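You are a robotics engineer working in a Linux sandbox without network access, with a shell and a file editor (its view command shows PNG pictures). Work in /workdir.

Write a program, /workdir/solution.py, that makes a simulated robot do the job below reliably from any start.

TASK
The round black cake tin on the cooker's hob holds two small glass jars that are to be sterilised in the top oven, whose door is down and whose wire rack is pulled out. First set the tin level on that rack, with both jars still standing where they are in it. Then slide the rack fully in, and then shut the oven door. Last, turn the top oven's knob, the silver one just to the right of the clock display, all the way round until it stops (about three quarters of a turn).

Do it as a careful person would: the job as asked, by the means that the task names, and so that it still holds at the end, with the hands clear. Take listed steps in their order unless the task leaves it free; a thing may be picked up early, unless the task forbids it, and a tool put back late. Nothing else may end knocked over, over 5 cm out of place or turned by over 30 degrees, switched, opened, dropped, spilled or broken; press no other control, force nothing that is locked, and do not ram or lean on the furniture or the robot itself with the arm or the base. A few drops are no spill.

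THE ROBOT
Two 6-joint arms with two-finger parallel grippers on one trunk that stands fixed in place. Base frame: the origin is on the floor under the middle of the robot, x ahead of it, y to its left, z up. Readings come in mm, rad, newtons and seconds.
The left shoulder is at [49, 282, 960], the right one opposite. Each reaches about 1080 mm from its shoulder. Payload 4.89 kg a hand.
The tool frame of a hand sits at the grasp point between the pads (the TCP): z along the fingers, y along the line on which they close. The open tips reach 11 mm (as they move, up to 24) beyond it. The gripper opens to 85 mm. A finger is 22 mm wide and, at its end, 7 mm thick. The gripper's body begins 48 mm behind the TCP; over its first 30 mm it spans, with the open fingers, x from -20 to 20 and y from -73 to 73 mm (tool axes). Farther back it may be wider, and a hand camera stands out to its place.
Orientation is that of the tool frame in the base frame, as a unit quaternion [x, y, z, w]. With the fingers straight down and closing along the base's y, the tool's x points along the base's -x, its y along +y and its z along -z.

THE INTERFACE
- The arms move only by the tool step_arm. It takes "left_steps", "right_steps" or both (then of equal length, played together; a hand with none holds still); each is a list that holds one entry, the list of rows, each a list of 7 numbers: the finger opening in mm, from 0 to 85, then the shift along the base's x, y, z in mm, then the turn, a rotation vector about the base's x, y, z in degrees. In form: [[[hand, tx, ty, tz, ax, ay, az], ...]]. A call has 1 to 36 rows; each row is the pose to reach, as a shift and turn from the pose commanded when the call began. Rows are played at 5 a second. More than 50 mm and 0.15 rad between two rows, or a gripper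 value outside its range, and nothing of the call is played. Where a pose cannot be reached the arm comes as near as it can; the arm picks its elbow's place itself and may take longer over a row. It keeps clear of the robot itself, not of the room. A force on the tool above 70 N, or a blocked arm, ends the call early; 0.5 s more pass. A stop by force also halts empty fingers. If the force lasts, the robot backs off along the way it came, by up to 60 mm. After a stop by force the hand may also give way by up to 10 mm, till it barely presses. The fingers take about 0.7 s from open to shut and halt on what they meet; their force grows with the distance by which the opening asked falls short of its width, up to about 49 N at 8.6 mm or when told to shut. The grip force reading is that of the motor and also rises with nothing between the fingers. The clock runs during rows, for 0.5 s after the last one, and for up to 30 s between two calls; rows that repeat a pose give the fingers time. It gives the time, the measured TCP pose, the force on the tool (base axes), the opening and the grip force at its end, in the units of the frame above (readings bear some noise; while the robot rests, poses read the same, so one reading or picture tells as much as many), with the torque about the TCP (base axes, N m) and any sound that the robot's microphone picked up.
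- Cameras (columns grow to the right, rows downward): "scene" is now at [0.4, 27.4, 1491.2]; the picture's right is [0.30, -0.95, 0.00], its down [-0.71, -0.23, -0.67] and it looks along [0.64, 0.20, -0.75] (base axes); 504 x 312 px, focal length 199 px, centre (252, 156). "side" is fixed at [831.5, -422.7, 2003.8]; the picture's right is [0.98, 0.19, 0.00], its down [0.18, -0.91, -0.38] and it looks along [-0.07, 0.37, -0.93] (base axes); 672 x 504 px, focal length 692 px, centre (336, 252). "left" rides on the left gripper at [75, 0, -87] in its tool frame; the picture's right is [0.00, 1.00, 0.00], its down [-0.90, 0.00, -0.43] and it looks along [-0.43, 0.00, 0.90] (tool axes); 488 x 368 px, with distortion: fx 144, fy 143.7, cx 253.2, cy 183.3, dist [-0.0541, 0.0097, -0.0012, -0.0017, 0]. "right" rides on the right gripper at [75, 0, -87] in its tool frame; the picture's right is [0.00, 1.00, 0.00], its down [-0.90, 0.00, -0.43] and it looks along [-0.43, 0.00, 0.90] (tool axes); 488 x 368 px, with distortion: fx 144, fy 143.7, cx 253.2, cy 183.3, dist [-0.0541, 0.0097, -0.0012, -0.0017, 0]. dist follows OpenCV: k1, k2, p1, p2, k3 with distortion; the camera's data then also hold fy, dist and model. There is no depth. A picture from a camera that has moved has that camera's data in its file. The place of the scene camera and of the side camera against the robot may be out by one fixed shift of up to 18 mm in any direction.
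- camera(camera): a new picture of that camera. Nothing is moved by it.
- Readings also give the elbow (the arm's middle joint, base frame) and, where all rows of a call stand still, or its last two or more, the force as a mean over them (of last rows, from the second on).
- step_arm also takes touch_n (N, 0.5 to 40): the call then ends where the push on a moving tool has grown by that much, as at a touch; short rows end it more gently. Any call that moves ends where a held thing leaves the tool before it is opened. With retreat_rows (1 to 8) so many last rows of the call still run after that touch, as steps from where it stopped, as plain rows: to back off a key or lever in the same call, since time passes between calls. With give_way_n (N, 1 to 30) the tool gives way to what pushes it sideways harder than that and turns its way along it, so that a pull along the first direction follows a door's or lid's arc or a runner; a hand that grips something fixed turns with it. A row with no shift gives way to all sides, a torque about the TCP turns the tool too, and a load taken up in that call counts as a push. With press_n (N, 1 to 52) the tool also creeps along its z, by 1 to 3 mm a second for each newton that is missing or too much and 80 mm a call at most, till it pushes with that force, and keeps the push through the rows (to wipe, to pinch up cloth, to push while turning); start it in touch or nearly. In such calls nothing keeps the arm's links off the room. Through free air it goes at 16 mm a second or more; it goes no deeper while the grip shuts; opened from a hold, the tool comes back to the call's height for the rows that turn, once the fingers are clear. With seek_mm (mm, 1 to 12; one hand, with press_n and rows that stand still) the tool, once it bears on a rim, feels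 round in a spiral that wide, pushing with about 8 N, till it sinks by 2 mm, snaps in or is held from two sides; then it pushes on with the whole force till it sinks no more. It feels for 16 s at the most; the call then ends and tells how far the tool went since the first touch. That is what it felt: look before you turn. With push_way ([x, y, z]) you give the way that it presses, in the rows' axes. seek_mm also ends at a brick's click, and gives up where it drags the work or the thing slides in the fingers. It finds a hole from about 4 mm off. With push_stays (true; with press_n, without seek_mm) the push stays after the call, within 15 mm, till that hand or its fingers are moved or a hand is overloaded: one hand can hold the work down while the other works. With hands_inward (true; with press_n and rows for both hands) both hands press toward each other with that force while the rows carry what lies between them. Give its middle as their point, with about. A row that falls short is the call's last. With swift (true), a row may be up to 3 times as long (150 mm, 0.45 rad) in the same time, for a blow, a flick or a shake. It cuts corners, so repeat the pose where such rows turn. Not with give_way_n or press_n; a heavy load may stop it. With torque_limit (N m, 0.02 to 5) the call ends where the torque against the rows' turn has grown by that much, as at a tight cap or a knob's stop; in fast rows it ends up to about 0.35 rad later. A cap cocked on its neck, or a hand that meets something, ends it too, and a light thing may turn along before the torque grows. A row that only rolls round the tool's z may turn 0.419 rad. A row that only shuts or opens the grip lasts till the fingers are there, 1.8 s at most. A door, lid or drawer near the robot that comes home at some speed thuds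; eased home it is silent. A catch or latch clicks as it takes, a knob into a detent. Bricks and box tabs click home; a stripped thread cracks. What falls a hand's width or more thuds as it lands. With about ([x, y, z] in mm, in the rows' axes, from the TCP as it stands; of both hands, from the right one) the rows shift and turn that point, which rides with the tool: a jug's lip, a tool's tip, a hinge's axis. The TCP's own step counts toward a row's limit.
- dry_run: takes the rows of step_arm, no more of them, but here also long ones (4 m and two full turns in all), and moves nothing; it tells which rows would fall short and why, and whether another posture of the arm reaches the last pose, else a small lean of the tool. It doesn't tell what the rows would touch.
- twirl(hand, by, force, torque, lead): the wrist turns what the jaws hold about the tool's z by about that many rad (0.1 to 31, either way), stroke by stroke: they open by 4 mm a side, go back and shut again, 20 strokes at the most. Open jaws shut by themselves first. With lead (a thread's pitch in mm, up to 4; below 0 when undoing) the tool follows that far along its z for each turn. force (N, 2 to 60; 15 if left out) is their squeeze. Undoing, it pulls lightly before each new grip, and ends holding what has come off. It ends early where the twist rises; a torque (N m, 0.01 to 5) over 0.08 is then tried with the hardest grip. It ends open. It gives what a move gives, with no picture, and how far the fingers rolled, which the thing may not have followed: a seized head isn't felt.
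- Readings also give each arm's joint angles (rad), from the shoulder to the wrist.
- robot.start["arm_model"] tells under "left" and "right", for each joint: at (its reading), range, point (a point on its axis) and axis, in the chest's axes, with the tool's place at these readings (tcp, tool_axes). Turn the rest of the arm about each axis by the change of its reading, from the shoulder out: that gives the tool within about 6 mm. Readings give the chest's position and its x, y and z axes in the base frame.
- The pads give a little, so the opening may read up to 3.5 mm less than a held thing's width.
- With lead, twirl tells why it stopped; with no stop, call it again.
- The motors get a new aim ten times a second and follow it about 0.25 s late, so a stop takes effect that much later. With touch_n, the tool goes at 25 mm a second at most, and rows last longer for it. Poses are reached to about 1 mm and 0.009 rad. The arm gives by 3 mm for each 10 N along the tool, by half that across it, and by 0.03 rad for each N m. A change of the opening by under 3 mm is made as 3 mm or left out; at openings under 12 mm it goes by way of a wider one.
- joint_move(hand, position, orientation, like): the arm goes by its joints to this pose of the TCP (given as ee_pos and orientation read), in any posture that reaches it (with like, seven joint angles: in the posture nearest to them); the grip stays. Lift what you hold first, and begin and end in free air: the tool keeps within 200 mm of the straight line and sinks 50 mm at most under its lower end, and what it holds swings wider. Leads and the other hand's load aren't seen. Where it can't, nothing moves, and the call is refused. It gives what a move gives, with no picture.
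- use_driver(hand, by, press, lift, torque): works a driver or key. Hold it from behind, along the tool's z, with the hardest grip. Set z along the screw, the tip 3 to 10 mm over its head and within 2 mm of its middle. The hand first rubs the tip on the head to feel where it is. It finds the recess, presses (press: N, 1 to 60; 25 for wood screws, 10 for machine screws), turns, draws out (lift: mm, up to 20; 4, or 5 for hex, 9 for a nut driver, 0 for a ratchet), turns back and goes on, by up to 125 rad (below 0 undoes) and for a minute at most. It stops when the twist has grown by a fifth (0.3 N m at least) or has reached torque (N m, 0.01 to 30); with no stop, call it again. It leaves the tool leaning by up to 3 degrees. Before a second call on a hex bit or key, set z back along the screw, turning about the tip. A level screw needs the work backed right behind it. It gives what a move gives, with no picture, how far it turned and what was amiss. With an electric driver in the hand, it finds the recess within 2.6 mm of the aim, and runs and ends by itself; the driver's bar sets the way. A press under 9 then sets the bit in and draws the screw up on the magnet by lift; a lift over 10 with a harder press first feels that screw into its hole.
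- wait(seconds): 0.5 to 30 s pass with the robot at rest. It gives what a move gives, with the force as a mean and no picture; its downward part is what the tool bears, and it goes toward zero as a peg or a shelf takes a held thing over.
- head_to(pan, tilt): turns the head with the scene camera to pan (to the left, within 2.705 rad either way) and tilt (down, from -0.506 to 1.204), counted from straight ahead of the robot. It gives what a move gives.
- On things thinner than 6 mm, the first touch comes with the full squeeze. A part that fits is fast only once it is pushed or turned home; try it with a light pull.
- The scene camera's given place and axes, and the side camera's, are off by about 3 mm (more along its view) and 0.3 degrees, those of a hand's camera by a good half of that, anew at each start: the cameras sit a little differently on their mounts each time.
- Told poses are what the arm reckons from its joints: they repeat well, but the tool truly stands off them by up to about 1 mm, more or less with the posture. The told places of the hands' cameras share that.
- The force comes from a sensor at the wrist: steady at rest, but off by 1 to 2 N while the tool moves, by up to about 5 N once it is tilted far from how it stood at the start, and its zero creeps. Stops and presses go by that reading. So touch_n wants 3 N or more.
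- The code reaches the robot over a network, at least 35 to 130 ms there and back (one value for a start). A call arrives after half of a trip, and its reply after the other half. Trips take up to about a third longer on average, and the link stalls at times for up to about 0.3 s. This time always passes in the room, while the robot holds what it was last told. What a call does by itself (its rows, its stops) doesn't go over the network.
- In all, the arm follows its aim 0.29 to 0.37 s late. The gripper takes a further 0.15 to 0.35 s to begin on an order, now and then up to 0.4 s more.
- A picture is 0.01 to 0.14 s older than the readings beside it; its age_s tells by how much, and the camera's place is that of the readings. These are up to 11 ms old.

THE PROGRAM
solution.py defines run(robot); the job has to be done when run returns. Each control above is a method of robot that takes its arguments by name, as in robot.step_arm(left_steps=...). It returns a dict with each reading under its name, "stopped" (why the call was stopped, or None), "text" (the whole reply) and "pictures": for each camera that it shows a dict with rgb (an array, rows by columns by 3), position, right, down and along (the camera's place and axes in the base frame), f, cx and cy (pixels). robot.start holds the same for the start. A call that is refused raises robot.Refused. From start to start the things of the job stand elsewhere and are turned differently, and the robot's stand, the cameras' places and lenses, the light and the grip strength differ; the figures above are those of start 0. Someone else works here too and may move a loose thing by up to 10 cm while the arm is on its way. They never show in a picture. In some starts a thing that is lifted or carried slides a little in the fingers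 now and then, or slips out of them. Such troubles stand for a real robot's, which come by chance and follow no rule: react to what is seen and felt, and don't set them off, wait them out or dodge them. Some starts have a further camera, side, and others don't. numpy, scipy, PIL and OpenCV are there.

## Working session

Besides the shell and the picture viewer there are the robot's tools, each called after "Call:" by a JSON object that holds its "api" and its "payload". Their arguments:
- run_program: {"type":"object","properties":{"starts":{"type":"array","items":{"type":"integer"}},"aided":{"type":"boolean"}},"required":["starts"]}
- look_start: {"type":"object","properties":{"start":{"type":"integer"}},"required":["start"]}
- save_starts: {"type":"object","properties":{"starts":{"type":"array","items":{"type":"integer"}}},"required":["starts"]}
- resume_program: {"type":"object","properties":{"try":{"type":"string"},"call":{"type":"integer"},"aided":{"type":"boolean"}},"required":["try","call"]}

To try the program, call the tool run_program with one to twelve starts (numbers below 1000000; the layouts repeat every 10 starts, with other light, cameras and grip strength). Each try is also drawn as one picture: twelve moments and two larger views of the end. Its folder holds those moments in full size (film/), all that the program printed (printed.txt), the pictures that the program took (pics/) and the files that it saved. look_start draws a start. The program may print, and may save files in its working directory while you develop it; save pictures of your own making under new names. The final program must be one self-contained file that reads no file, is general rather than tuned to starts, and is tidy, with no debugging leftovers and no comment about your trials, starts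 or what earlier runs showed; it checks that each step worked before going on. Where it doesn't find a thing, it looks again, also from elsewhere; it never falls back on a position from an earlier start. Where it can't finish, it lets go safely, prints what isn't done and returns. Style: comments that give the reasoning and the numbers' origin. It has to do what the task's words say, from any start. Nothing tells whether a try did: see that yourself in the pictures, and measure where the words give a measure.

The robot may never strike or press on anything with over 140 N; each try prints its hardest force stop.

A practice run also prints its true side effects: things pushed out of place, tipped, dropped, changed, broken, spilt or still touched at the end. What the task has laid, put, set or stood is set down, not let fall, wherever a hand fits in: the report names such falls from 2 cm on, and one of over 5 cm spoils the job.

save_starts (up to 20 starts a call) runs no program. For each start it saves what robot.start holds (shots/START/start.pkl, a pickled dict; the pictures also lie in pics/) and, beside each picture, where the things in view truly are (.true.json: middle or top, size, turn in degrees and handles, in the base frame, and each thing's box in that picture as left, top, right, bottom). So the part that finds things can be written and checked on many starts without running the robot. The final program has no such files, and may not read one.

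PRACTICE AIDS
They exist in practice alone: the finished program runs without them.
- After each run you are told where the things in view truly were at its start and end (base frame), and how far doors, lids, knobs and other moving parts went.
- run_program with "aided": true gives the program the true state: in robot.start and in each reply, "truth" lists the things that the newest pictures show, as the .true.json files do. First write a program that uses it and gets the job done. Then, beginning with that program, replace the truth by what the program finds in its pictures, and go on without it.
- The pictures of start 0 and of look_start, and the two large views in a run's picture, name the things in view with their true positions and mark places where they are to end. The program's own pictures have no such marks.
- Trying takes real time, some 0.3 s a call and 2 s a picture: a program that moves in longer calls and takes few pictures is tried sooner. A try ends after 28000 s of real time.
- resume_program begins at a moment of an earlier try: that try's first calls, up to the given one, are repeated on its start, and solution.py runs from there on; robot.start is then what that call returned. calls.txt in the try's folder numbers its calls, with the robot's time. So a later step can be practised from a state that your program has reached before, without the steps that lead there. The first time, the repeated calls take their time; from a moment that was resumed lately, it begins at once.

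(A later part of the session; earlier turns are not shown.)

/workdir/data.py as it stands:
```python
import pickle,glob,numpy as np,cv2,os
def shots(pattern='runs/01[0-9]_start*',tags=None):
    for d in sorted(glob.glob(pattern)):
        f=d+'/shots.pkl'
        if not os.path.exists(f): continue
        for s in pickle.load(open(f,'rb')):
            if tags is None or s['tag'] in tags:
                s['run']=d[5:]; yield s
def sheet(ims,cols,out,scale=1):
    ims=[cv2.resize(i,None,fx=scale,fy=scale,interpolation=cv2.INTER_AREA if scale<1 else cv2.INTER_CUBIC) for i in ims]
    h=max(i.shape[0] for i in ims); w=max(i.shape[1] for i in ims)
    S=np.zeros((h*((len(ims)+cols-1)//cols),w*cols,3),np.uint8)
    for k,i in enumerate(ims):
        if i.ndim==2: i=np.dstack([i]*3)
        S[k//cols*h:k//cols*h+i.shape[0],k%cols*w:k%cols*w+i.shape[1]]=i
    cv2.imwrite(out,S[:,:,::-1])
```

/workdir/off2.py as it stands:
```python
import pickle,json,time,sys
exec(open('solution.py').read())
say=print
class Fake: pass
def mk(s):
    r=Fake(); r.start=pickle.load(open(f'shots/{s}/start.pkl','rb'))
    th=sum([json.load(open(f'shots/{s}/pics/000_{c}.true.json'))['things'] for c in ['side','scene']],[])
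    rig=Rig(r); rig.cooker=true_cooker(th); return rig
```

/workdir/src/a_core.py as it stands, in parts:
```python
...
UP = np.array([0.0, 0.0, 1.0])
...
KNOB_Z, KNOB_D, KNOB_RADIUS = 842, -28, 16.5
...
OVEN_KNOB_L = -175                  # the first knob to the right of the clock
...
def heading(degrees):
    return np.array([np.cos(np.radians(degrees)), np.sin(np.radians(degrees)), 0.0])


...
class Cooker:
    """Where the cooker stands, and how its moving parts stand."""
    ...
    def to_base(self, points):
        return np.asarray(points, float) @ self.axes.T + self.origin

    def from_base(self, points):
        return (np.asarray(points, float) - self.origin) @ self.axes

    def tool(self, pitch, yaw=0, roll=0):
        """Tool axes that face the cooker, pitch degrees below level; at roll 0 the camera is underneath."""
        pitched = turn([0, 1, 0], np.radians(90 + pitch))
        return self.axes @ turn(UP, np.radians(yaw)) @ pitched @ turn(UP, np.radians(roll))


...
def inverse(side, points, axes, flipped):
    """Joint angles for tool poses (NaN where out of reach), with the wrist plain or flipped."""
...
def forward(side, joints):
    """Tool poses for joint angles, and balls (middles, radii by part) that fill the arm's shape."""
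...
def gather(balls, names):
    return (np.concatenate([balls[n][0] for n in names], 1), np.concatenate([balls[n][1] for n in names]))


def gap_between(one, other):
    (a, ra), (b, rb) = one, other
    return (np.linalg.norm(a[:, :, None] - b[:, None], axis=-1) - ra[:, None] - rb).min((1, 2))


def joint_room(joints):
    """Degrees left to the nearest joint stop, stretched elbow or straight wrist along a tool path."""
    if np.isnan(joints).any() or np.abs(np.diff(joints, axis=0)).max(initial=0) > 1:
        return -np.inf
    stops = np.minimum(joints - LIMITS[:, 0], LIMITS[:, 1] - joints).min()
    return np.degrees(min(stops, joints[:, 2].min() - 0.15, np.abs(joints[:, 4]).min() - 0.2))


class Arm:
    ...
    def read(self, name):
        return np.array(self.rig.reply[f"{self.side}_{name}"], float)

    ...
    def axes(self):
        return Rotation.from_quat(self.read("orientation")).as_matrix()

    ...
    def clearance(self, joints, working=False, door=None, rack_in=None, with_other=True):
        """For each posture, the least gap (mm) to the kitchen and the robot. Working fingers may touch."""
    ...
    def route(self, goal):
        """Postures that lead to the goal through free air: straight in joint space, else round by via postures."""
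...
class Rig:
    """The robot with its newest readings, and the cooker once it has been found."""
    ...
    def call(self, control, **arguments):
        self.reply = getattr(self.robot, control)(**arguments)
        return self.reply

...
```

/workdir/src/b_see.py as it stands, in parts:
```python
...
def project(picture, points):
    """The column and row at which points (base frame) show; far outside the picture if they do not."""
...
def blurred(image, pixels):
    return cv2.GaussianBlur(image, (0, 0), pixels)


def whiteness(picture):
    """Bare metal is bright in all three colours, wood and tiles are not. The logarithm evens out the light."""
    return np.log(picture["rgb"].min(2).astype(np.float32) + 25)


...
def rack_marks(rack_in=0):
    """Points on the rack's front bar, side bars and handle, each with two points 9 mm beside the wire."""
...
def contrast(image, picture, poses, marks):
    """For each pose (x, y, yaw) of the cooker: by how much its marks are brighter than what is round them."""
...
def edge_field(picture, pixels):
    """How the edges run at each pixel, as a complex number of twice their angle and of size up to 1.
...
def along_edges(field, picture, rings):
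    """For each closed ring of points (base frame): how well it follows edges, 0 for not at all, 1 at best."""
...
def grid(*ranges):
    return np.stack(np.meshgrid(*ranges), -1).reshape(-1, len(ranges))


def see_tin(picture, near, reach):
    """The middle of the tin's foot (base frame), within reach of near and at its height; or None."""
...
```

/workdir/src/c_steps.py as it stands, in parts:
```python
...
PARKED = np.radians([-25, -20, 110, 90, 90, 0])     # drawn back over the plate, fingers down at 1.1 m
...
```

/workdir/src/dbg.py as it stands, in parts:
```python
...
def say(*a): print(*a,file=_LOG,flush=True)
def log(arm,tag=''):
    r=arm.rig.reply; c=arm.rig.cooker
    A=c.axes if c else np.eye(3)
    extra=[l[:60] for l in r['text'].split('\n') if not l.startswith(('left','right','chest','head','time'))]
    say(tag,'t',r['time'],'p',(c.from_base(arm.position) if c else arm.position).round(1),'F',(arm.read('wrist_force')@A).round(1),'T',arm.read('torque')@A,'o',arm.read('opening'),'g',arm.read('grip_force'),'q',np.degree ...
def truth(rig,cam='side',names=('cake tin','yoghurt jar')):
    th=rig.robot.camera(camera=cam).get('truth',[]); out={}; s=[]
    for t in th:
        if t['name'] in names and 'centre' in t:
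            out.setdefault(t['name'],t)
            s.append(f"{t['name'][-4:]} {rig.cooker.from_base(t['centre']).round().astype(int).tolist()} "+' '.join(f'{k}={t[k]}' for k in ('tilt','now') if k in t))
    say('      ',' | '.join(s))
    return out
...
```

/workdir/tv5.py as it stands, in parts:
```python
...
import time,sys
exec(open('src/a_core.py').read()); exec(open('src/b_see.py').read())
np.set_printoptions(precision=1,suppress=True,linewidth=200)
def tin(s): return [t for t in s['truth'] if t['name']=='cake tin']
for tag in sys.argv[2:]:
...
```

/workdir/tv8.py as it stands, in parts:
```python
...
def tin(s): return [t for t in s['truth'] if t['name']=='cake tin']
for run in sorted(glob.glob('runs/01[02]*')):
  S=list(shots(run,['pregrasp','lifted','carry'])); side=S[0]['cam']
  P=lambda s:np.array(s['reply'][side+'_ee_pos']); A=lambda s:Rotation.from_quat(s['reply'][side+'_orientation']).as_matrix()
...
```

View /workdir/v/m.png

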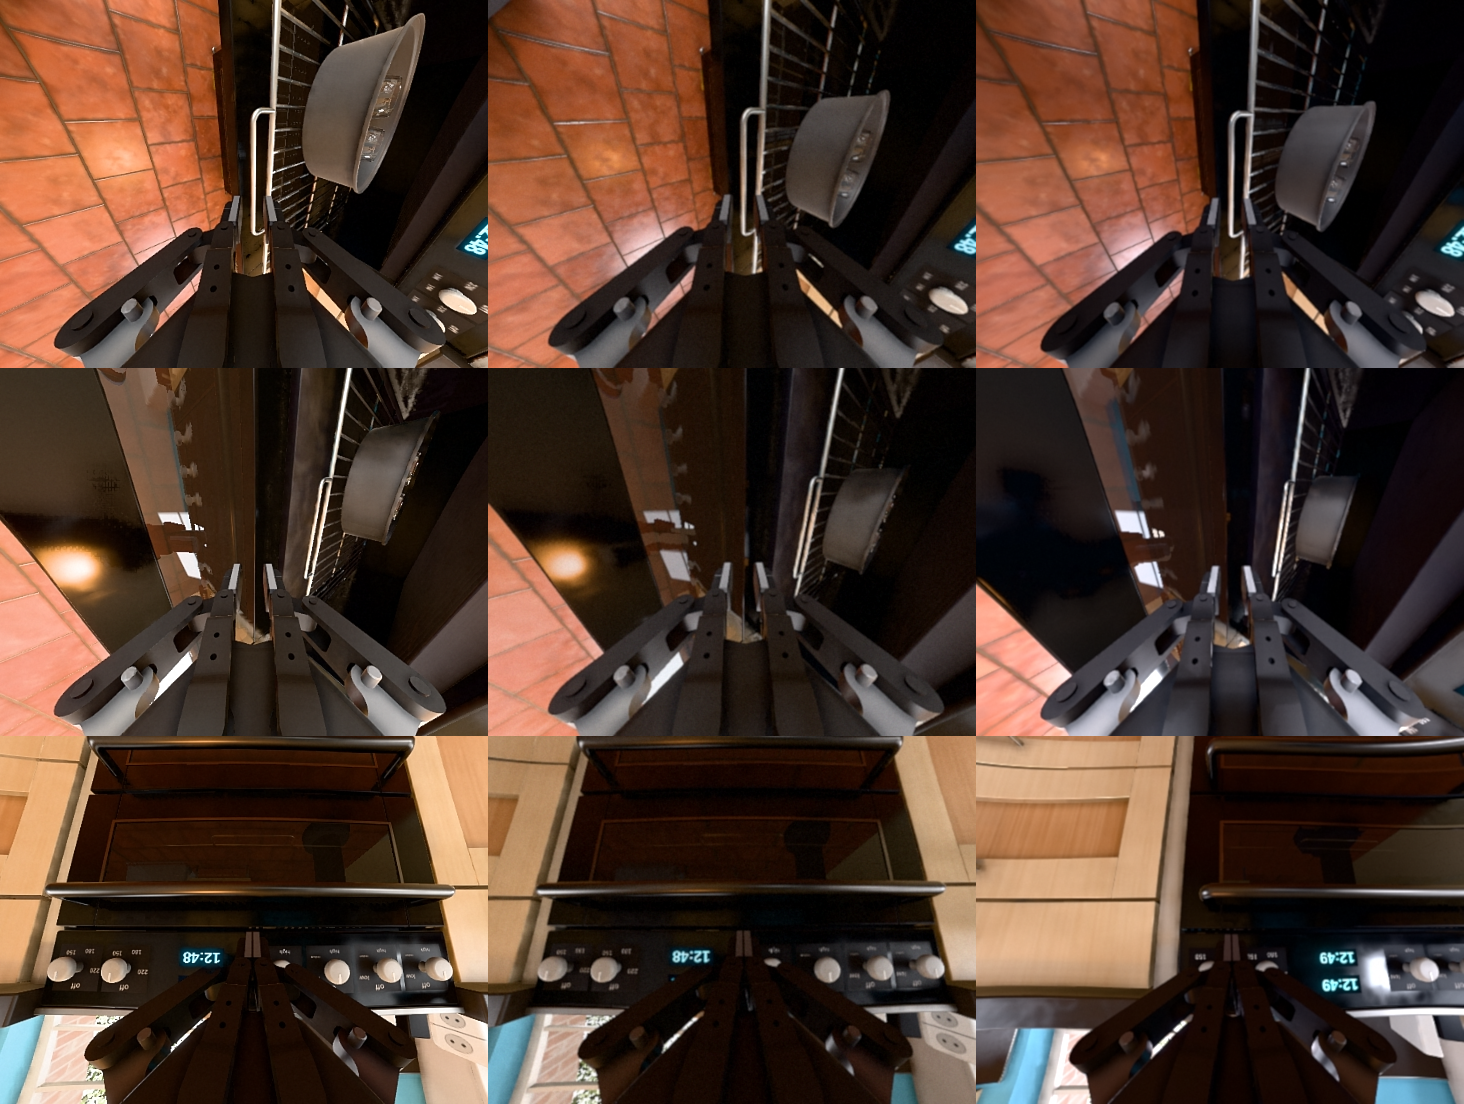

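View /workdir/v/m2.png

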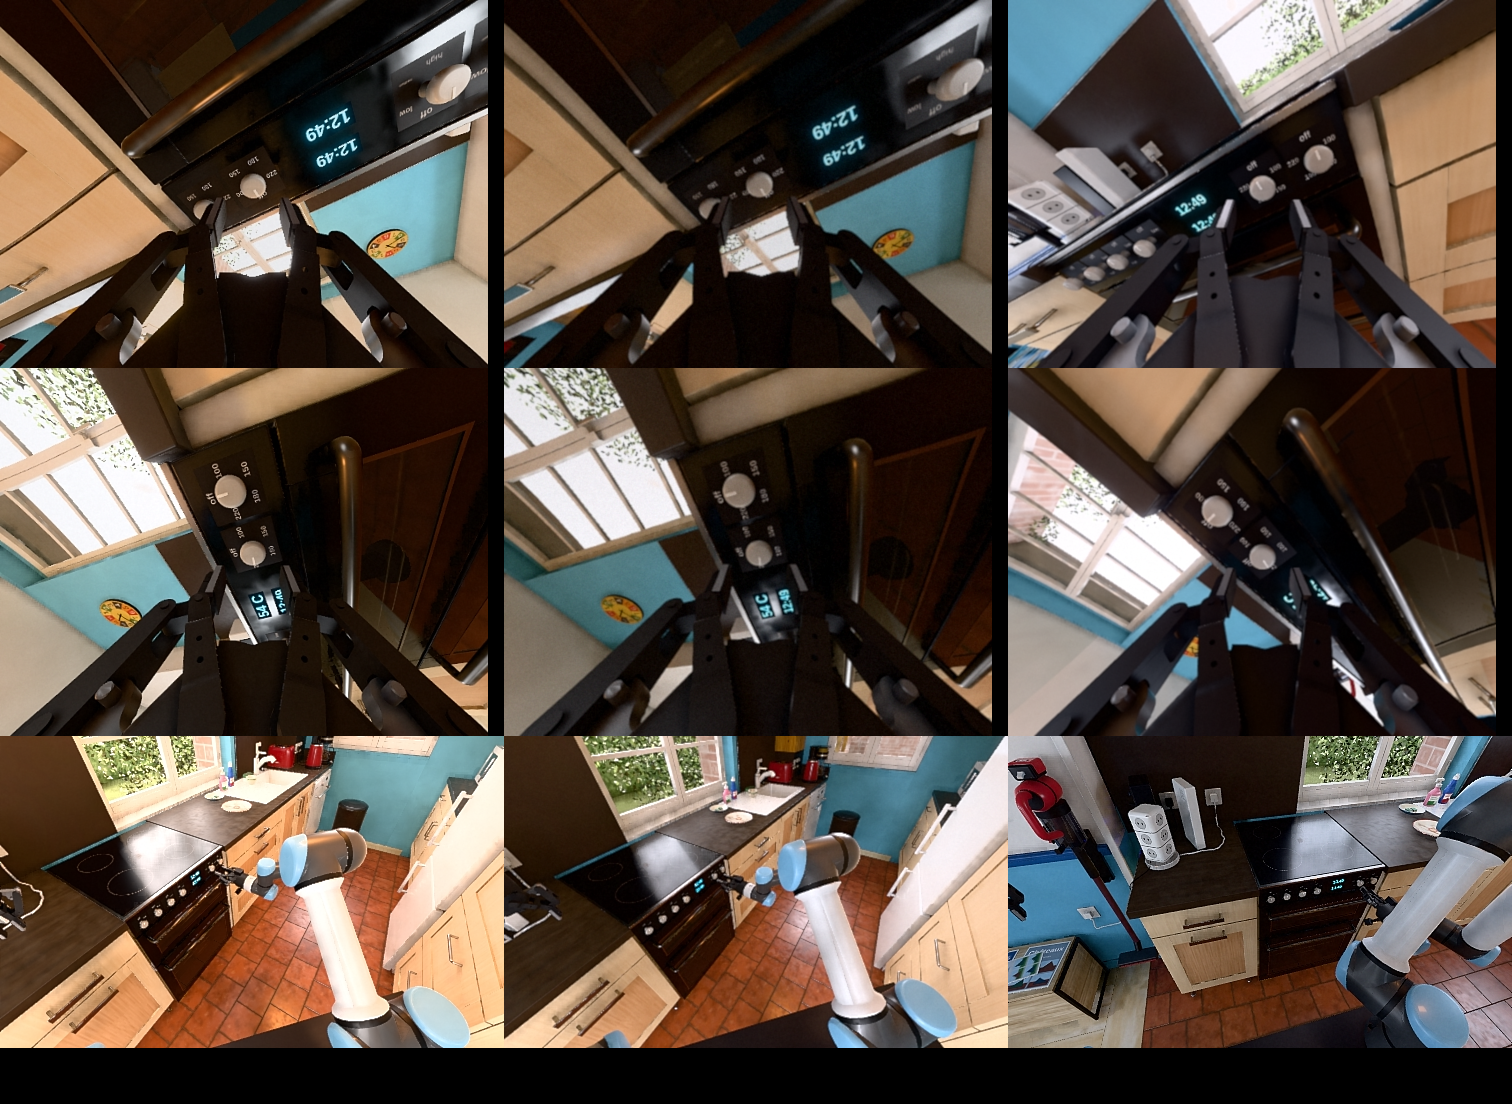

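```bash
cd /workdir; cat > tv9.py <<'EOF'
from data import *
import time,sys
exec(open('src/a_core.py').read()); exec(open('src/b_see.py').read())
np.set_printoptions(precision=1,suppress=True,linewidth=200)
E=[]
for s in shots('runs/01[02]*',['rackpre']):
    c=Cooker(*s['cooker']); im=blurred(whiteness(s['pic']),1.5)
    sh=np.arange(-14,14.1,.5); on,be=rack_marks(); keep=(np.abs(on[:,0,1])<200)&(project(s['pic'],c.to_base(on[:,0]))[:,1]<190)
    v=contrast(im,s['pic'],c.pose+np.outer(sh,c.axes[:,0]),(on[keep],be[keep])); E.append([sh[v.argmax()],v.max()*100,np.sort(v[np.abs(sh-sh[v.argmax()])>7])[-1]*100])
print(np.array(E).T)
for R,D in ((16.5,-28),(15.5,-28),(16.5,-25),(15.5,-25)):
  E=[]
  for run in sorted(glob.glob('runs/01[02]*')):
    e=[]
    for s in shots(run,['knobA','knobB']):
        c=Cooker(*s['cooker']); f=edge_field(s['pic'],0.9); 
        a=np.radians(np.arange(0,360,10)); ring=np.c_[0*a,np.cos(a),np.sin(a)]*R
        G=grid([0],np.arange(-12,12.1,.25),np.arange(-12,12.1,.25))
        v=along_edges(f,s['pic'],c.to_base(G[:,None]+ring+(D,-175,842))); e.append([*G[v.argmax()][1:],v.max()*100])
    if e: E.append([*np.mean(e,0),*(np.diff(e,axis=0)[0,:2]/2),np.min(e,0)[2]])
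  print(R,D); print(np.array(E).T)
EOF
python tv9.py
cat > tv10.py <<'EOF'
from data import *
import time,sys
exec(open('src/a_core.py').read()); exec(open('src/b_see.py').read())
np.set_printoptions(precision=1,suppress=True,linewidth=200)
def tin(s): return [t for t in s['truth'] if t['name']=='cake tin']
S=list(shots('runs/01[02]*',['pregrasp','placed'])); ring=lambda R,h:np.array([R * heading(a) + h * UP for a in range(0, 360, 10)])
Rs=np.arange(18,31,1.); Hs=np.r_[np.arange(78,58,-2),8,6,4,2]; M=[]
for s in S:
    T=np.array(tin(s)[0]['centre'],float); T[2]=911 if T[2]>800 else 610
    p=see_tin(s['pic'],T,10)[0]; f=edge_field(s['pic'],0.9)
    for j in s['truth']:
        if j['name']=='yoghurt jar':
            q=np.array([*j['centre'][:2],T[2]])+p-T
            M.append([[along_edges(f,s['pic'],ring(R,h)+q) for R in Rs] for h in Hs]); J=j
print(J); print('  ',Rs.astype(int))
for h,m in zip(Hs,np.mean(M,0)): print(h,(m*100).astype(int))
EOF
python tv10.py
```

```text
[[  5.5   4.5   4.    1.5   2.    1.   -0.5   4.    2.   -2.    2.    4. ]
 [127.3 117.3 120.2 138.9 103.2 131.9 119.8 115.4 122.3 136.6 122.6 120.9]
 [-36.  -41.4 -44.8 -50.3 -36.3 -70.9 -65.  -45.2 -57.5 -47.8 -60.4 -50.9]]
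16.5 -28
[[ 0.2 -0.9 -0.5  2.2 -0.2  0.6 -0.8  0. ]
 [ 0.5  2.1  1.8  1.   3.9 -1.2 -0.1  1. ]
 [92.4 86.3 90.5 85.5 90.3 90.4 91.5 91.3]
 [ 0.2 -0.4 -0.2 -0.5  0.2 -0.4 -0.2 -0.2]
 [ 3.5  0.9  1.8  0.8  1.1  0.8  0.1 -0.2]
 [87.8 79.5 85.3 76.2 85.1 83.6 87.4 86.8]]
15.5 -28
[[ 0.5  0.1  0.   2.2  0.4  0.5 -0.4  0.2]
 [ 0.4  1.   0.  -0.8  2.4 -2.  -0.8  0.9]
 [95.5 91.4 93.5 90.5 92.7 93.2 91.3 92.2]
 [ 0.5 -0.4 -0.5 -0.8  0.1 -0.5 -0.1 -0.5]
 [ 3.1  1.   0.8 -0.2  0.6 -0.2 -0.2 -0.1]
 [94.3 86.2 91.7 85.6 90.1 89.9 88.8 89.7]]
16.5 -25
[[ 0.4 -1.  -0.9  1.9 -0.4  0.1 -0.9 -0.5]
 [ 0.5  3.2  1.5  2.   4.4 -0.6  1.1  2.4]
 [94.2 88.3 92.3 87.7 92.  92.  92.2 92. ]
 [-0.4 -0.2 -0.1 -0.1  0.6 -0.1 -0.1 -0.2]
 [ 4.8  1.2  0.8  0.5  0.6  0.1  0.4 -0.1]
 [91.4 81.8 88.9 80.  88.3 86.7 89.1 88.4]]
15.5 -25
[[ 0.5 -0.6 -0.5  2.1 -0.2  0.4 -0.8 -0.1]
 [ 0.2  1.6  1.   0.6  3.6 -1.2  0.4  2. ]
 [95.4 93.3 92.9 91.4 92.8 92.7 90.3 91.3]
 [-0.2 -0.1 -0.2 -0.4  0.5 -0.4  0.  -0.1]
 [ 4.5  0.4  0.5 -0.1  0.6  0.5  0.4 -0.2]
 [94.7 89.8 90.9 87.6 90.5 89.8 87.6 88.8]]
{'name': 'yoghurt jar', 'centre': [718.0, 120.0, 648.0], 'size': [54.0, 54.0, 68.0], 'yaw': -136.0, 'tilt': 0, 'foot_top_z': [614.0, 682.0]}
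   [18 19 20 21 22 23 24 25 26 27 28 29 30]
78 [16 18 18 17 17 18 18 17 14 10  6  3  1]
76 [17 17 19 23 28 30 27 21 12  6  3  2  2]
74 [17 21 22 23 31 38 35 23 11  4  3  2  2]
72 [14 21 29 31 27 26 30 28 20 11  6  4  3]
70 [16 24 28 26 21 20 22 25 26 22 15  9  5]
68 [18 22 21 15 13 16 21 24 24 23 20 16 11]
66 [14 13 11 11 12 14 16 19 22 23 21 17 15]
64 [ 6  5  7 11 12 14 15 17 18 20 20 17 14]
62 [ 2  4  7  9 10 12 14 15 17 19 18 14 13]
60 [ 2  4  5  6  8 10 12 13 16 18 17 14 11]
8 [12 15 18 21 23 25 26 28 28 24 20 15 11]
6 [11 14 18 20 20 21 26 31 31 28 22 15  9]
4 [10 13 16 18 18 21 26 30 32 29 23 16  9]
2 [10 11 12 14 17 21 25 28 29 27 23 16 11]
```

```bash
cd /workdir; grep -hE '^(in|lift|carry) ' runs/012_start{10,20,11,13,4,5,7,8,9}/log.txt | awk '{print $1}' ORS=' ' | cut -c1-50; python - <<'EOF'
import re,glob,numpy as np
for d in sorted(glob.glob('runs/012*')):
    L=open(d+'/log.txt').read().split('\n'); F=lambda l:np.array(re.search(r'F \[(.*?)\]',l).group(1).split(),float); T=lambda l:np.array(re.search(r'T \[(.*?)\]',l).group(1).split(),float)
    g=lambda t:[l for l in L if l.startswith(t+' t')]
    e=F(g('in')[0])[2]
    o=f"{d[9:]:8} w {[round(e-F(l)[2],1).item() for l in g('lift')+g('carry')]}"
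    if g('push'): o+=f" rackF {[round(F(l)[0]-F(g('in')[1])[0]).__int__() for l in g('push')]} home {re.search(r'p .(.*?)]',g('home')[0]).group(1)}"
    if g('turn'): o+=f" door {re.search(r'p .(.*?)]',g('home')[1]).group(1)} {'click' in g('home')[1]} q6 {[re.search(r'(-?\d+)\] ',l[l.index(' q '):]).group(1) for l in g('pre')[-2:]+g('turn')]} Tq {[round(T(l)[0]-T(g('in')[-1])[0],2).item() for l in g('turn')]}"
    print(o)
EOF
```

```text
carry in lift carry carry carry in in in carry in 
start10  w [6.6, 5.7, 5.2, 6.2] rackF [-7, -7, -7] home  18.3   0.4 615.9 door -36.6  -0.  778.5 True q6 ['-150', '-175', '83', '109'] Tq [-0.29, 0.27]
start11  w [6.4, 6.3, 5.8, 6.3] rackF [-8, -8, -8] home  18.  -44.7 614.5
start12  w [6.3]
start13  w [6.2, 5.7, 5.3, 5.8] rackF [-4, -5, -4] home  17.    0.4 614.4
start20  w [6.0, 6.1, 4.5, 5.2] rackF [-8, -7, -8] home  17.7   0.6 615.8 door -36.6  -0.4 778.6 True q6 ['-150', '-175', '83', '108'] Tq [-0.23, 0.19]
start4   w [6.6, 5.8, 5.7, 6.3] rackF [-5, -4, -4] home  18.2  -1.  616.4 door -36.8   0.3 779.3 True q6 ['-150', '-176', '84', '107'] Tq [-0.09, 0.09]
start5   w [5.3, 5.3, 5.4, 3.7] rackF [-4, -4, -5] home  17.9  -0.2 616.4 door -37.    0.1 779.9 True q6 ['-150', '-175', '84', '107'] Tq [0.1, 0.18]
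start7   w [7.5, 6.4, 6.5, 7.1] rackF [-4, -4, -4] home  17.6   0.4 614.9 door -37.   -0.1 780.1 True q6 ['-150', '-176', '83', '107'] Tq [0.01, -0.09]
start8   w [6.2, 6.4, 5.5, 6.5] rackF [-9, -9, -10] home  18.3   0.8 616.1 door -36.7  -0.4 780.  True q6 ['-150', '-175', '83', '107'] Tq [-0.09, 0.15]
start9   w [6.6, 6.2, 5.8, 5.9] rackF [-9, -8, -9] home  19.    0.1 615.7 door -36.7   0.2 779.4 True q6 ['-150', '-175', '83', '109'] Tq [-0.04, 0.16]
```

```bash
cd /workdir; grep -E '^(pre|out|turn)' runs/012_start10/log.txt | tail -7 | cut -c1-150; grep -n "joints\[5\]" -A4 runs/012_start10/solution.py | cut -c1-200; python - <<'EOF'
from data import *
exec(open('src/a_core.py').read())
for s in shots('runs/012_start10',['knobA','knobB','knobC']):
    q=np.delete(s['reply']['right_joint angles'],2); print(s['tag'],np.degrees(q).round(), forward('right',q)[1][0][:,0].round(2), Rotation.from_quat(s['reply']['right_orientation']).as_matrix()[:,0].round(2))
EOF
```

```text
pre t 93.4 p [-299.     0.3  550.5] F [ 0.6  1.6 -0.6] T [-0.04 -0.17 -0.37] o 0.0 g 30.5 q [5, 91, 102, 252, 54, -20] 
out t 111.2 p [-92.8  -0.1 817.7] F [ 0.9  1.3 -0.7] T [-0.05 -0.11 -0.3 ] o 0.0 g 30.7 q [19, 54, 94, 200, 69, -16] 
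pre t 119.4 p [ -88.6 -175.3  841.8] F [1.6 2.4 0. ] T [ 0.11 -0.14 -0.51] o 49.6 g 0.1 q [3, 55, 76, 42, -48, -150] 
pre t 120.6 p [ -88.5 -175.3  841.9] F [ 1.6  1.8 -0.3] T [ 0.12 -0.21 -0.45] o 49.6 g 0.1 q [3, 56, 77, 44, -48, -175] 
turn t 133.4 p [ -35.3 -174.7  841.8] F [3.8 3.3 0.4] T [-0.18  0.37 -0.54] o 29.6 g 38.0 q [6, 61, 63, 34, -50, 83] 
turn t 136.4 p [ -35.2 -175.1  841.7] F [1.2 2.1 1.7] T [ 0.38  0.07 -0.37] o 29.1 g 38.0 q [6, 61, 64, 35, -50, 109] ['stopped in row 12 (right hand)
out t 139.7 p [ -88.  -174.7  842.2] F [ 1.8  2.2 -0.1] T [ 0.09 -0.19 -0.47] o 49.9 g 0.1 q [3, 56, 75, 41, -47, 108] 
534:    joints[5] = np.radians(30)
535-    arm.set_grip(50)
536-    arm.travel_to_joints(joints); log(arm, 'pre'); shot(rig, arm.side, 'knobA')
537-    arm.play([[50, 0, 0, 0, *(-inward * a)] for a in np.arange(1, 10) * 20]); log(arm, 'pre'); shot(rig, arm.side, 'knobB'); shot(rig, 'scene', 'shut')
538-    arm.move(knob - 8 * inward, step=5, touch_n=5); log(arm, 'in')
knobA [   3.   55.   76.   42.  -48. -150.] [-0.35  0.35 -0.87] [-0.35  0.35 -0.87]
knobB [   3.   56.   77.   44.  -48. -175.] [-0.02  0.06 -1.  ] [-0.02  0.06 -1.  ]
knobC [  3.  56.  75.  41. -47. 108.] [ 0.69 -0.66 -0.3 ] [ 0.69 -0.66 -0.3 ]
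```

```bash
cd /workdir; sed -n 60,70p runs/012_start10/calls.txt | cut -c1-200; grep -E '^(pre|out|turn)' runs/010_start3/log.txt | tail -7 | cut -c1-130; cat > t2.py <<'EOF'
exec(open('off2.py').read())
rig=mk(10); c=rig.cooker; c.tin=None; c.rack_in=260; c.door=90
arm=rig.arms['right']
rig.reply=dict(rig.reply)
rig.reply['right_joint angles']=np.insert(np.radians([19, 54, 94, 200, 69, -16]),2,0)
rig.reply['left_joint angles']=np.insert(PARKED,2,0)
knob = c.to_base((KNOB_D, OVEN_KNOB_L, KNOB_Z)); inward=c.axes[:,0]
for fl in (False,True):
    j=inverse('right', knob - 60 * inward, c.tool(0), fl)[0]; print(np.degrees(j), joint_room(j[None]*(1,1,1,1,1,0)))
j[5]=np.radians(30)
print(np.degrees(arm.route(j)))
EOF
python t2.py
```

```text
60 111.2 s step_arm
61 111.3 s camera
62 113.4 s step_arm
63 115.1 s joint_move
64 119.4 s joint_move
65 119.5 s camera
66 120.6 s step_arm
67 120.6 s camera
68 120.7 s camera
69 123.8 s step_arm
70 126.0 s step_arm
pre t 95.8 p [-293.1 -219.6  561.6] F [1.9 0.8 0.8] T [-0.03  0.22 -0.08] o 0.0 g 28.2 q [-98, 75, 111, -5, -36, 77] 
out t 113.8 p [ -92.6 -219.6  819.3] F [1.4 0.5 1.3] T [ 0.01  0.26 -0.05] o 0.0 g 28.1 q [-63, 33, 108, -8, -43, 131] 
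pre t 120.4 p [ -88.1 -174.8  842. ] F [2.9 1.5 0.1] T [ 0.07 -0.04 -0.17] o 50.0 g 0.0 q [-66, 32, 133, 74, -24, 30] 
pre t 122.9 p [ -88.4 -174.7  842.5] F [2.7 1.1 0.7] T [ 0.04  0.06 -0.1 ] o 50.0 g 0.0 q [-66, 32, 133, 75, -24, -150] 
turn t 135.6 p [ -35.8 -174.8  841.8] F [5.5 6.  0.5] T [-0.11 -0.38 -0.33] o 29.7 g 34.7 q [-58, 34, 126, 70, -31, 110] 
turn t 139.0 p [ -35.7 -175.   841.6] F [5.1 2.1 0.6] T [ 0.1  -0.03 -0.34] o 29.7 g 34.6 q [-58, 34, 126, 70, -32, 131] ['stopped
out t 142.3 p [ -87.7 -174.6  841.8] F [2.9 1.7 1. ] T [ 0.07  0.11 -0.2 ] o 50.0 g 0.0 q [-66, 32, 133, 73, -24, 130] 
[  3.58  76.54  67.41 233.95  48.58   0.  ] 35.46122442781717
[   3.58   55.42   75.97   41.39  -48.58 -180.  ] 37.11715261387809
[[ 17.37  53.01  97.23 187.2   69.63 -19.53]
 [  1.84  59.53  88.14  70.73  -4.75   8.35]
 [  3.58  55.42  75.97  41.39 -48.58  30.  ]]
```

```bash
cd /workdir; cat >> t2.py <<'EOF'
for fl in (False,True):
    j=inverse('right', knob - 60 * inward, c.tool(0), fl)[0]
    J=np.repeat(j[None],12,0); J[:,5]=np.radians(np.arange(-150,181,30))
    b=forward('right',J)[2]
    print(fl,arm.clearance(J,working=True).round(), gap_between(b['fore'],gather(b,['hand','fingers'])).round())
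    print(c.from_base(b['wrist'][0][0]).round().tolist())
EOF
python t2.py | tail -4
```

```text
False [89. 80. 78. 80. 89. 94. 89. 80. 78. 80. 89. 94.] [149. 149. 149. 149. 149. 149. 149. 149. 149. 149. 149. 149.]
[[-429.0, -287.0, 742.0], [-372.0, -223.0, 742.0], [-330.0, -175.0, 727.0], [-330.0, -175.0, 792.0], [-350.0, -175.0, 842.0], [-307.0, -175.0, 842.0], [-265.0, -175.0, 842.0]]
True [89. 80. 78. 80. 89. 94. 89. 80. 78. 80. 89. 94.] [151. 151. 151. 151. 151. 151. 151. 151. 151. 151. 151. 151.]
[[-429.0, -287.0, 942.0], [-372.0, -223.0, 942.0], [-330.0, -175.0, 957.0], [-330.0, -175.0, 892.0], [-350.0, -175.0, 842.0], [-307.0, -175.0, 842.0], [-265.0, -175.0, 842.0]]
```

View /workdir/runs/012_start10/film.png

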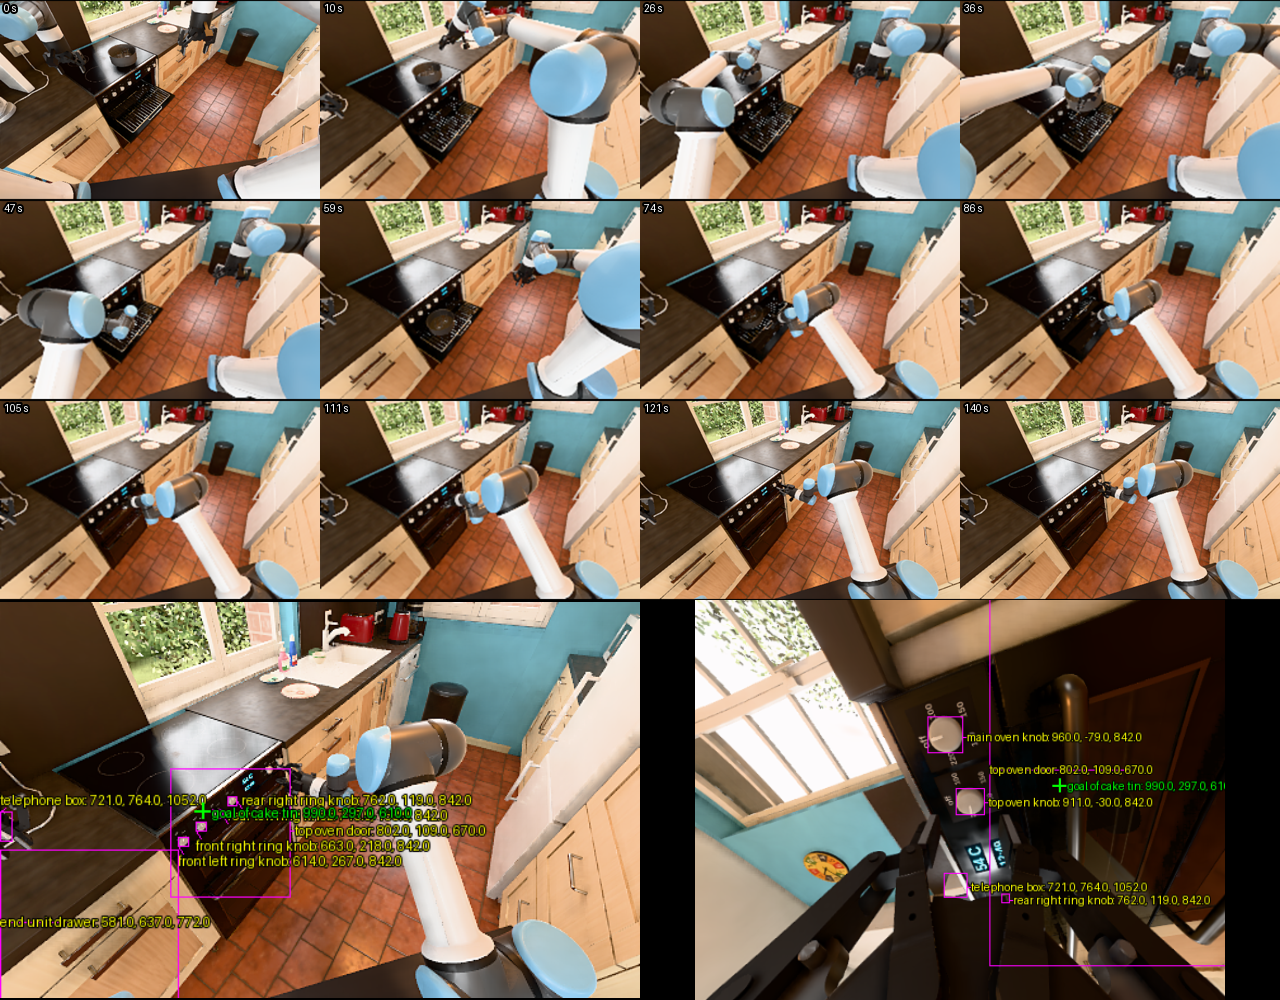

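```bash
cd /workdir; cat > e1.py <<'EOF'

def run(robot):
    rig = Rig(robot); rig.cooker = c= Cooker(804,111,np.pi/4); c.door=90; c.rack_in=260
    arm = rig.arms['right']; arm.grip=50
    knob = c.to_base((KNOB_D, OVEN_KNOB_L, KNOB_Z)); inward=c.axes[:,0]
    j=inverse('right', knob - 60 * inward, c.tool(0), False)[0]; j[5]=np.radians(30)
    say(joint_room(inverse(arm.side, [knob - 60 * inward, knob], c.tool(0), False) * (1, 1, 1, 1, 1, 0)), np.degrees(arm.route(j)))
    for joints in np.linspace(arm.joints,j,5)[1:]:
        point, axes, _ = forward('right', joints)
        r=rig.call("joint_move", hand='right', position=point[0].tolist(), orientation=Rotation.from_matrix(axes[0]).as_quat().tolist(), like=np.insert(joints, 2, 0).tolist())
        say(np.degrees(joints)); log(arm)
    say(r['text'])
EOF
cat src/a_core.py src/dbg.py e1.py > solution.py
```

```text
(no output)
```

Call:
{"api": "resume_program", "payload": {"try": "012_start10", "call": 62}}

```text
start 10: the program ran to its end; ended at 118 s after 4 calls; force stops 0; side effects: none; picture: runs/013_start10/film.png
truly, at the start (base frame, mm): cake tin middle [966.0, 152.0, 948.0], turned -135.0 degrees; top oven rack top [806.0, 113.0, 610.0], turned -45.0 degrees; top oven rack middle [805.0, 113.0, 606.0], slid to 260.0 (shut 0.0, open 260.0); top oven door middle [720.0, 28.0, 553.0], turned to 88.0 degrees (shut 0.0, open 88.0); top oven knob middle [911.0, -30.0, 842.0], turned to -0.0 degrees (shut 0.0, open 280.0); front left ring knob middle [614.0, 267.0, 842.0], turned to 0.0 degrees (shut 0.0, open 200.0); front right ring knob middle [663.0, 218.0, 842.0], turned to 0.0 degrees (shut 0.0, open 200.0); rear left ring knob middle [713.0, 168.0, 842.0], turned to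 -0.0 degrees (shut 0.0, open 200.0); rear right ring knob middle [762.0, 119.0, 842.0], turned to -0.0 degrees (shut 0.0, open 200.0); yoghurt jar middle [943.0, 174.0, 949.0], turned -135.0 degrees
truly, at the end (base frame, mm): cake tin middle [901.0, 306.0, 647.0], turned -136.0 degrees; top oven rack middle [989.0, 297.0, 606.0], slid to 0.0 (shut 0.0, open 260.0); top oven door middle [802.0, 109.0, 670.0], turned to 0.0 degrees (shut 0.0, open 88.0); top oven knob middle [911.0, -30.0, 842.0], turned to -0.0 degrees (shut 0.0, open 280.0); main oven knob middle [960.0, -79.0, 842.0], turned to 0.0 degrees (shut 0.0, open 280.0); rear right ring knob middle [762.0, 119.0, 842.0], turned to -0.0 degrees (shut 0.0, open 200.0); rear left ring knob middle [713.0, 168.0, 842.0], turned to -0.0 degrees (shut 0.0, open 200.0); front right ring knob middle [663.0, 218.0, 842.0], turned to 0.0 degrees (shut 0.0, open 200.0); socket tower middle [523.0, 778.0, 1031.0], turned -75.0 degrees; front left ring knob middle [614.0, 267.0, 842.0], turned to 0.0 degrees (shut 0.0, open 200.0); yoghurt jar middle [923.0, 283.0, 648.0], turned -136.0 degrees; end unit drawer middle [581.0, 637.0, 772.0], slid to 0.0 (shut 0.0, open 450.0); telephone box middle [721.0, 764.0, 1052.0], turned -115.0 degrees
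truly, parts that move: top oven rack slides from 0 (shut) to 260 (open) mm: 260 at the start, -0 to 260 on the way, 0 at the end; top oven door turns from 0 (shut) to 88 (open) degrees: 88 at the start, 0 to 88 on the way, 0 at the end; top oven knob turns from 0 (shut) to 280 (open) degrees: -0 at the start, -0 to -0 on the way, -0 at the end; front left ring knob turns from 0 (shut) to 200 (open) degrees: 0 at the start, 0 to 0 on the way, 0 at the end; front right ring knob turns from 0 (shut) to 200 (open) degrees: 0 at the start, 0 to 0 on the way, 0 at the end; rear left ring knob turns from 0 (shut) to 200 (open) degrees: -0 at the start, -0 to -0 on the way, -0 at the end; rear right ring knob turns from 0 (shut) to 200 (open) degrees: -0 at the start, -0 to -0 on the way, -0 at the end; end unit drawer slides from 0 (shut) to 450 (open) mm: 0 at the start, 0 to 0 on the way, 0 at the end
```

```bash
cd /workdir; cat runs/013*/log.txt | cut -c1-220
```

```text
30.033133245123057 [[ -1.69  65.6   83.16 215.03  70.09 -11.08]
 [  3.58  76.54  67.41 233.95  48.58  30.  ]]
[ 14.99  59.61  87.2  208.2   63.67  -4.58]
 t 114.9 p [-71.1 -50.1 830.5] F [ 0.9  2.2 -0.3] T [-0.06 -0.09 -0.44] o 49.6 g 0.0 q [15, 60, 87, 208, 64, -5] 
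[ 11.18  65.26  80.6  216.78  58.64   6.95]
 t 116.0 p [-63.7 -97.5 840.3] F [ 1.1  2.2 -0.4] T [ 0.01 -0.15 -0.47] o 49.6 g 0.0 q [11, 65, 81, 217, 58, 7] 
[  7.38  70.9   74.01 225.37  53.61  18.47]
 t 117.1 p [ -70.  -139.2  845.1] F [ 1.3  2.2 -0.1] T [ 0.06 -0.13 -0.5 ] o 49.6 g 0.1 q [8, 71, 74, 225, 54, 18] 
[  3.58  76.54  67.41 233.95  48.58  30.  ]
 t 118.2 p [ -88.  -175.2  841.9] F [ 1.3  2.1 -0.1] T [ 0.11 -0.18 -0.48] o 49.6 g 0.0 q [4, 76, 68, 234, 49, 30] 
time: 118.2
left_ee_pos: [430.9, 444.7, 1117.4]
left_orientation: [-0.215, 0.977, -0.001, 0.0]
left_wrist_force: [0.4, 0.0, 0.3]
left_torque: [0.01, 0.06, -0.01]
left_opening: 25.9
left_grip_force: 0.1
left_joint angles: [-0.438, -0.349, 0.0, 1.92, 1.571, 1.567, -0.005]
left_elbow: [-69.0, 352.1, 1358.9]
right_ee_pos: [865.6, -75.1, 841.9]
right_orientation: [-0.091, 0.702, 0.43, 0.561]
right_wrist_force: [-0.5, 2.4, -0.1]
right_torque: [0.2, -0.05, -0.48]
right_opening: 49.6
right_grip_force: 0.0
right_joint angles: [0.063, 1.333, 0.0, 1.18, 4.082, 0.852, 0.524]
right_elbow: [472.1, -387.1, 1059.8]
chest position: [0.2, -0.1, 959.9]
chest axes: [[1.0, -0.0001, -0.0001], [0.0001, 1.0, 0.0001], [0.0001, -0.0001, 1.0]]
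head pan, tilt: [-0.248, 0.75]
```

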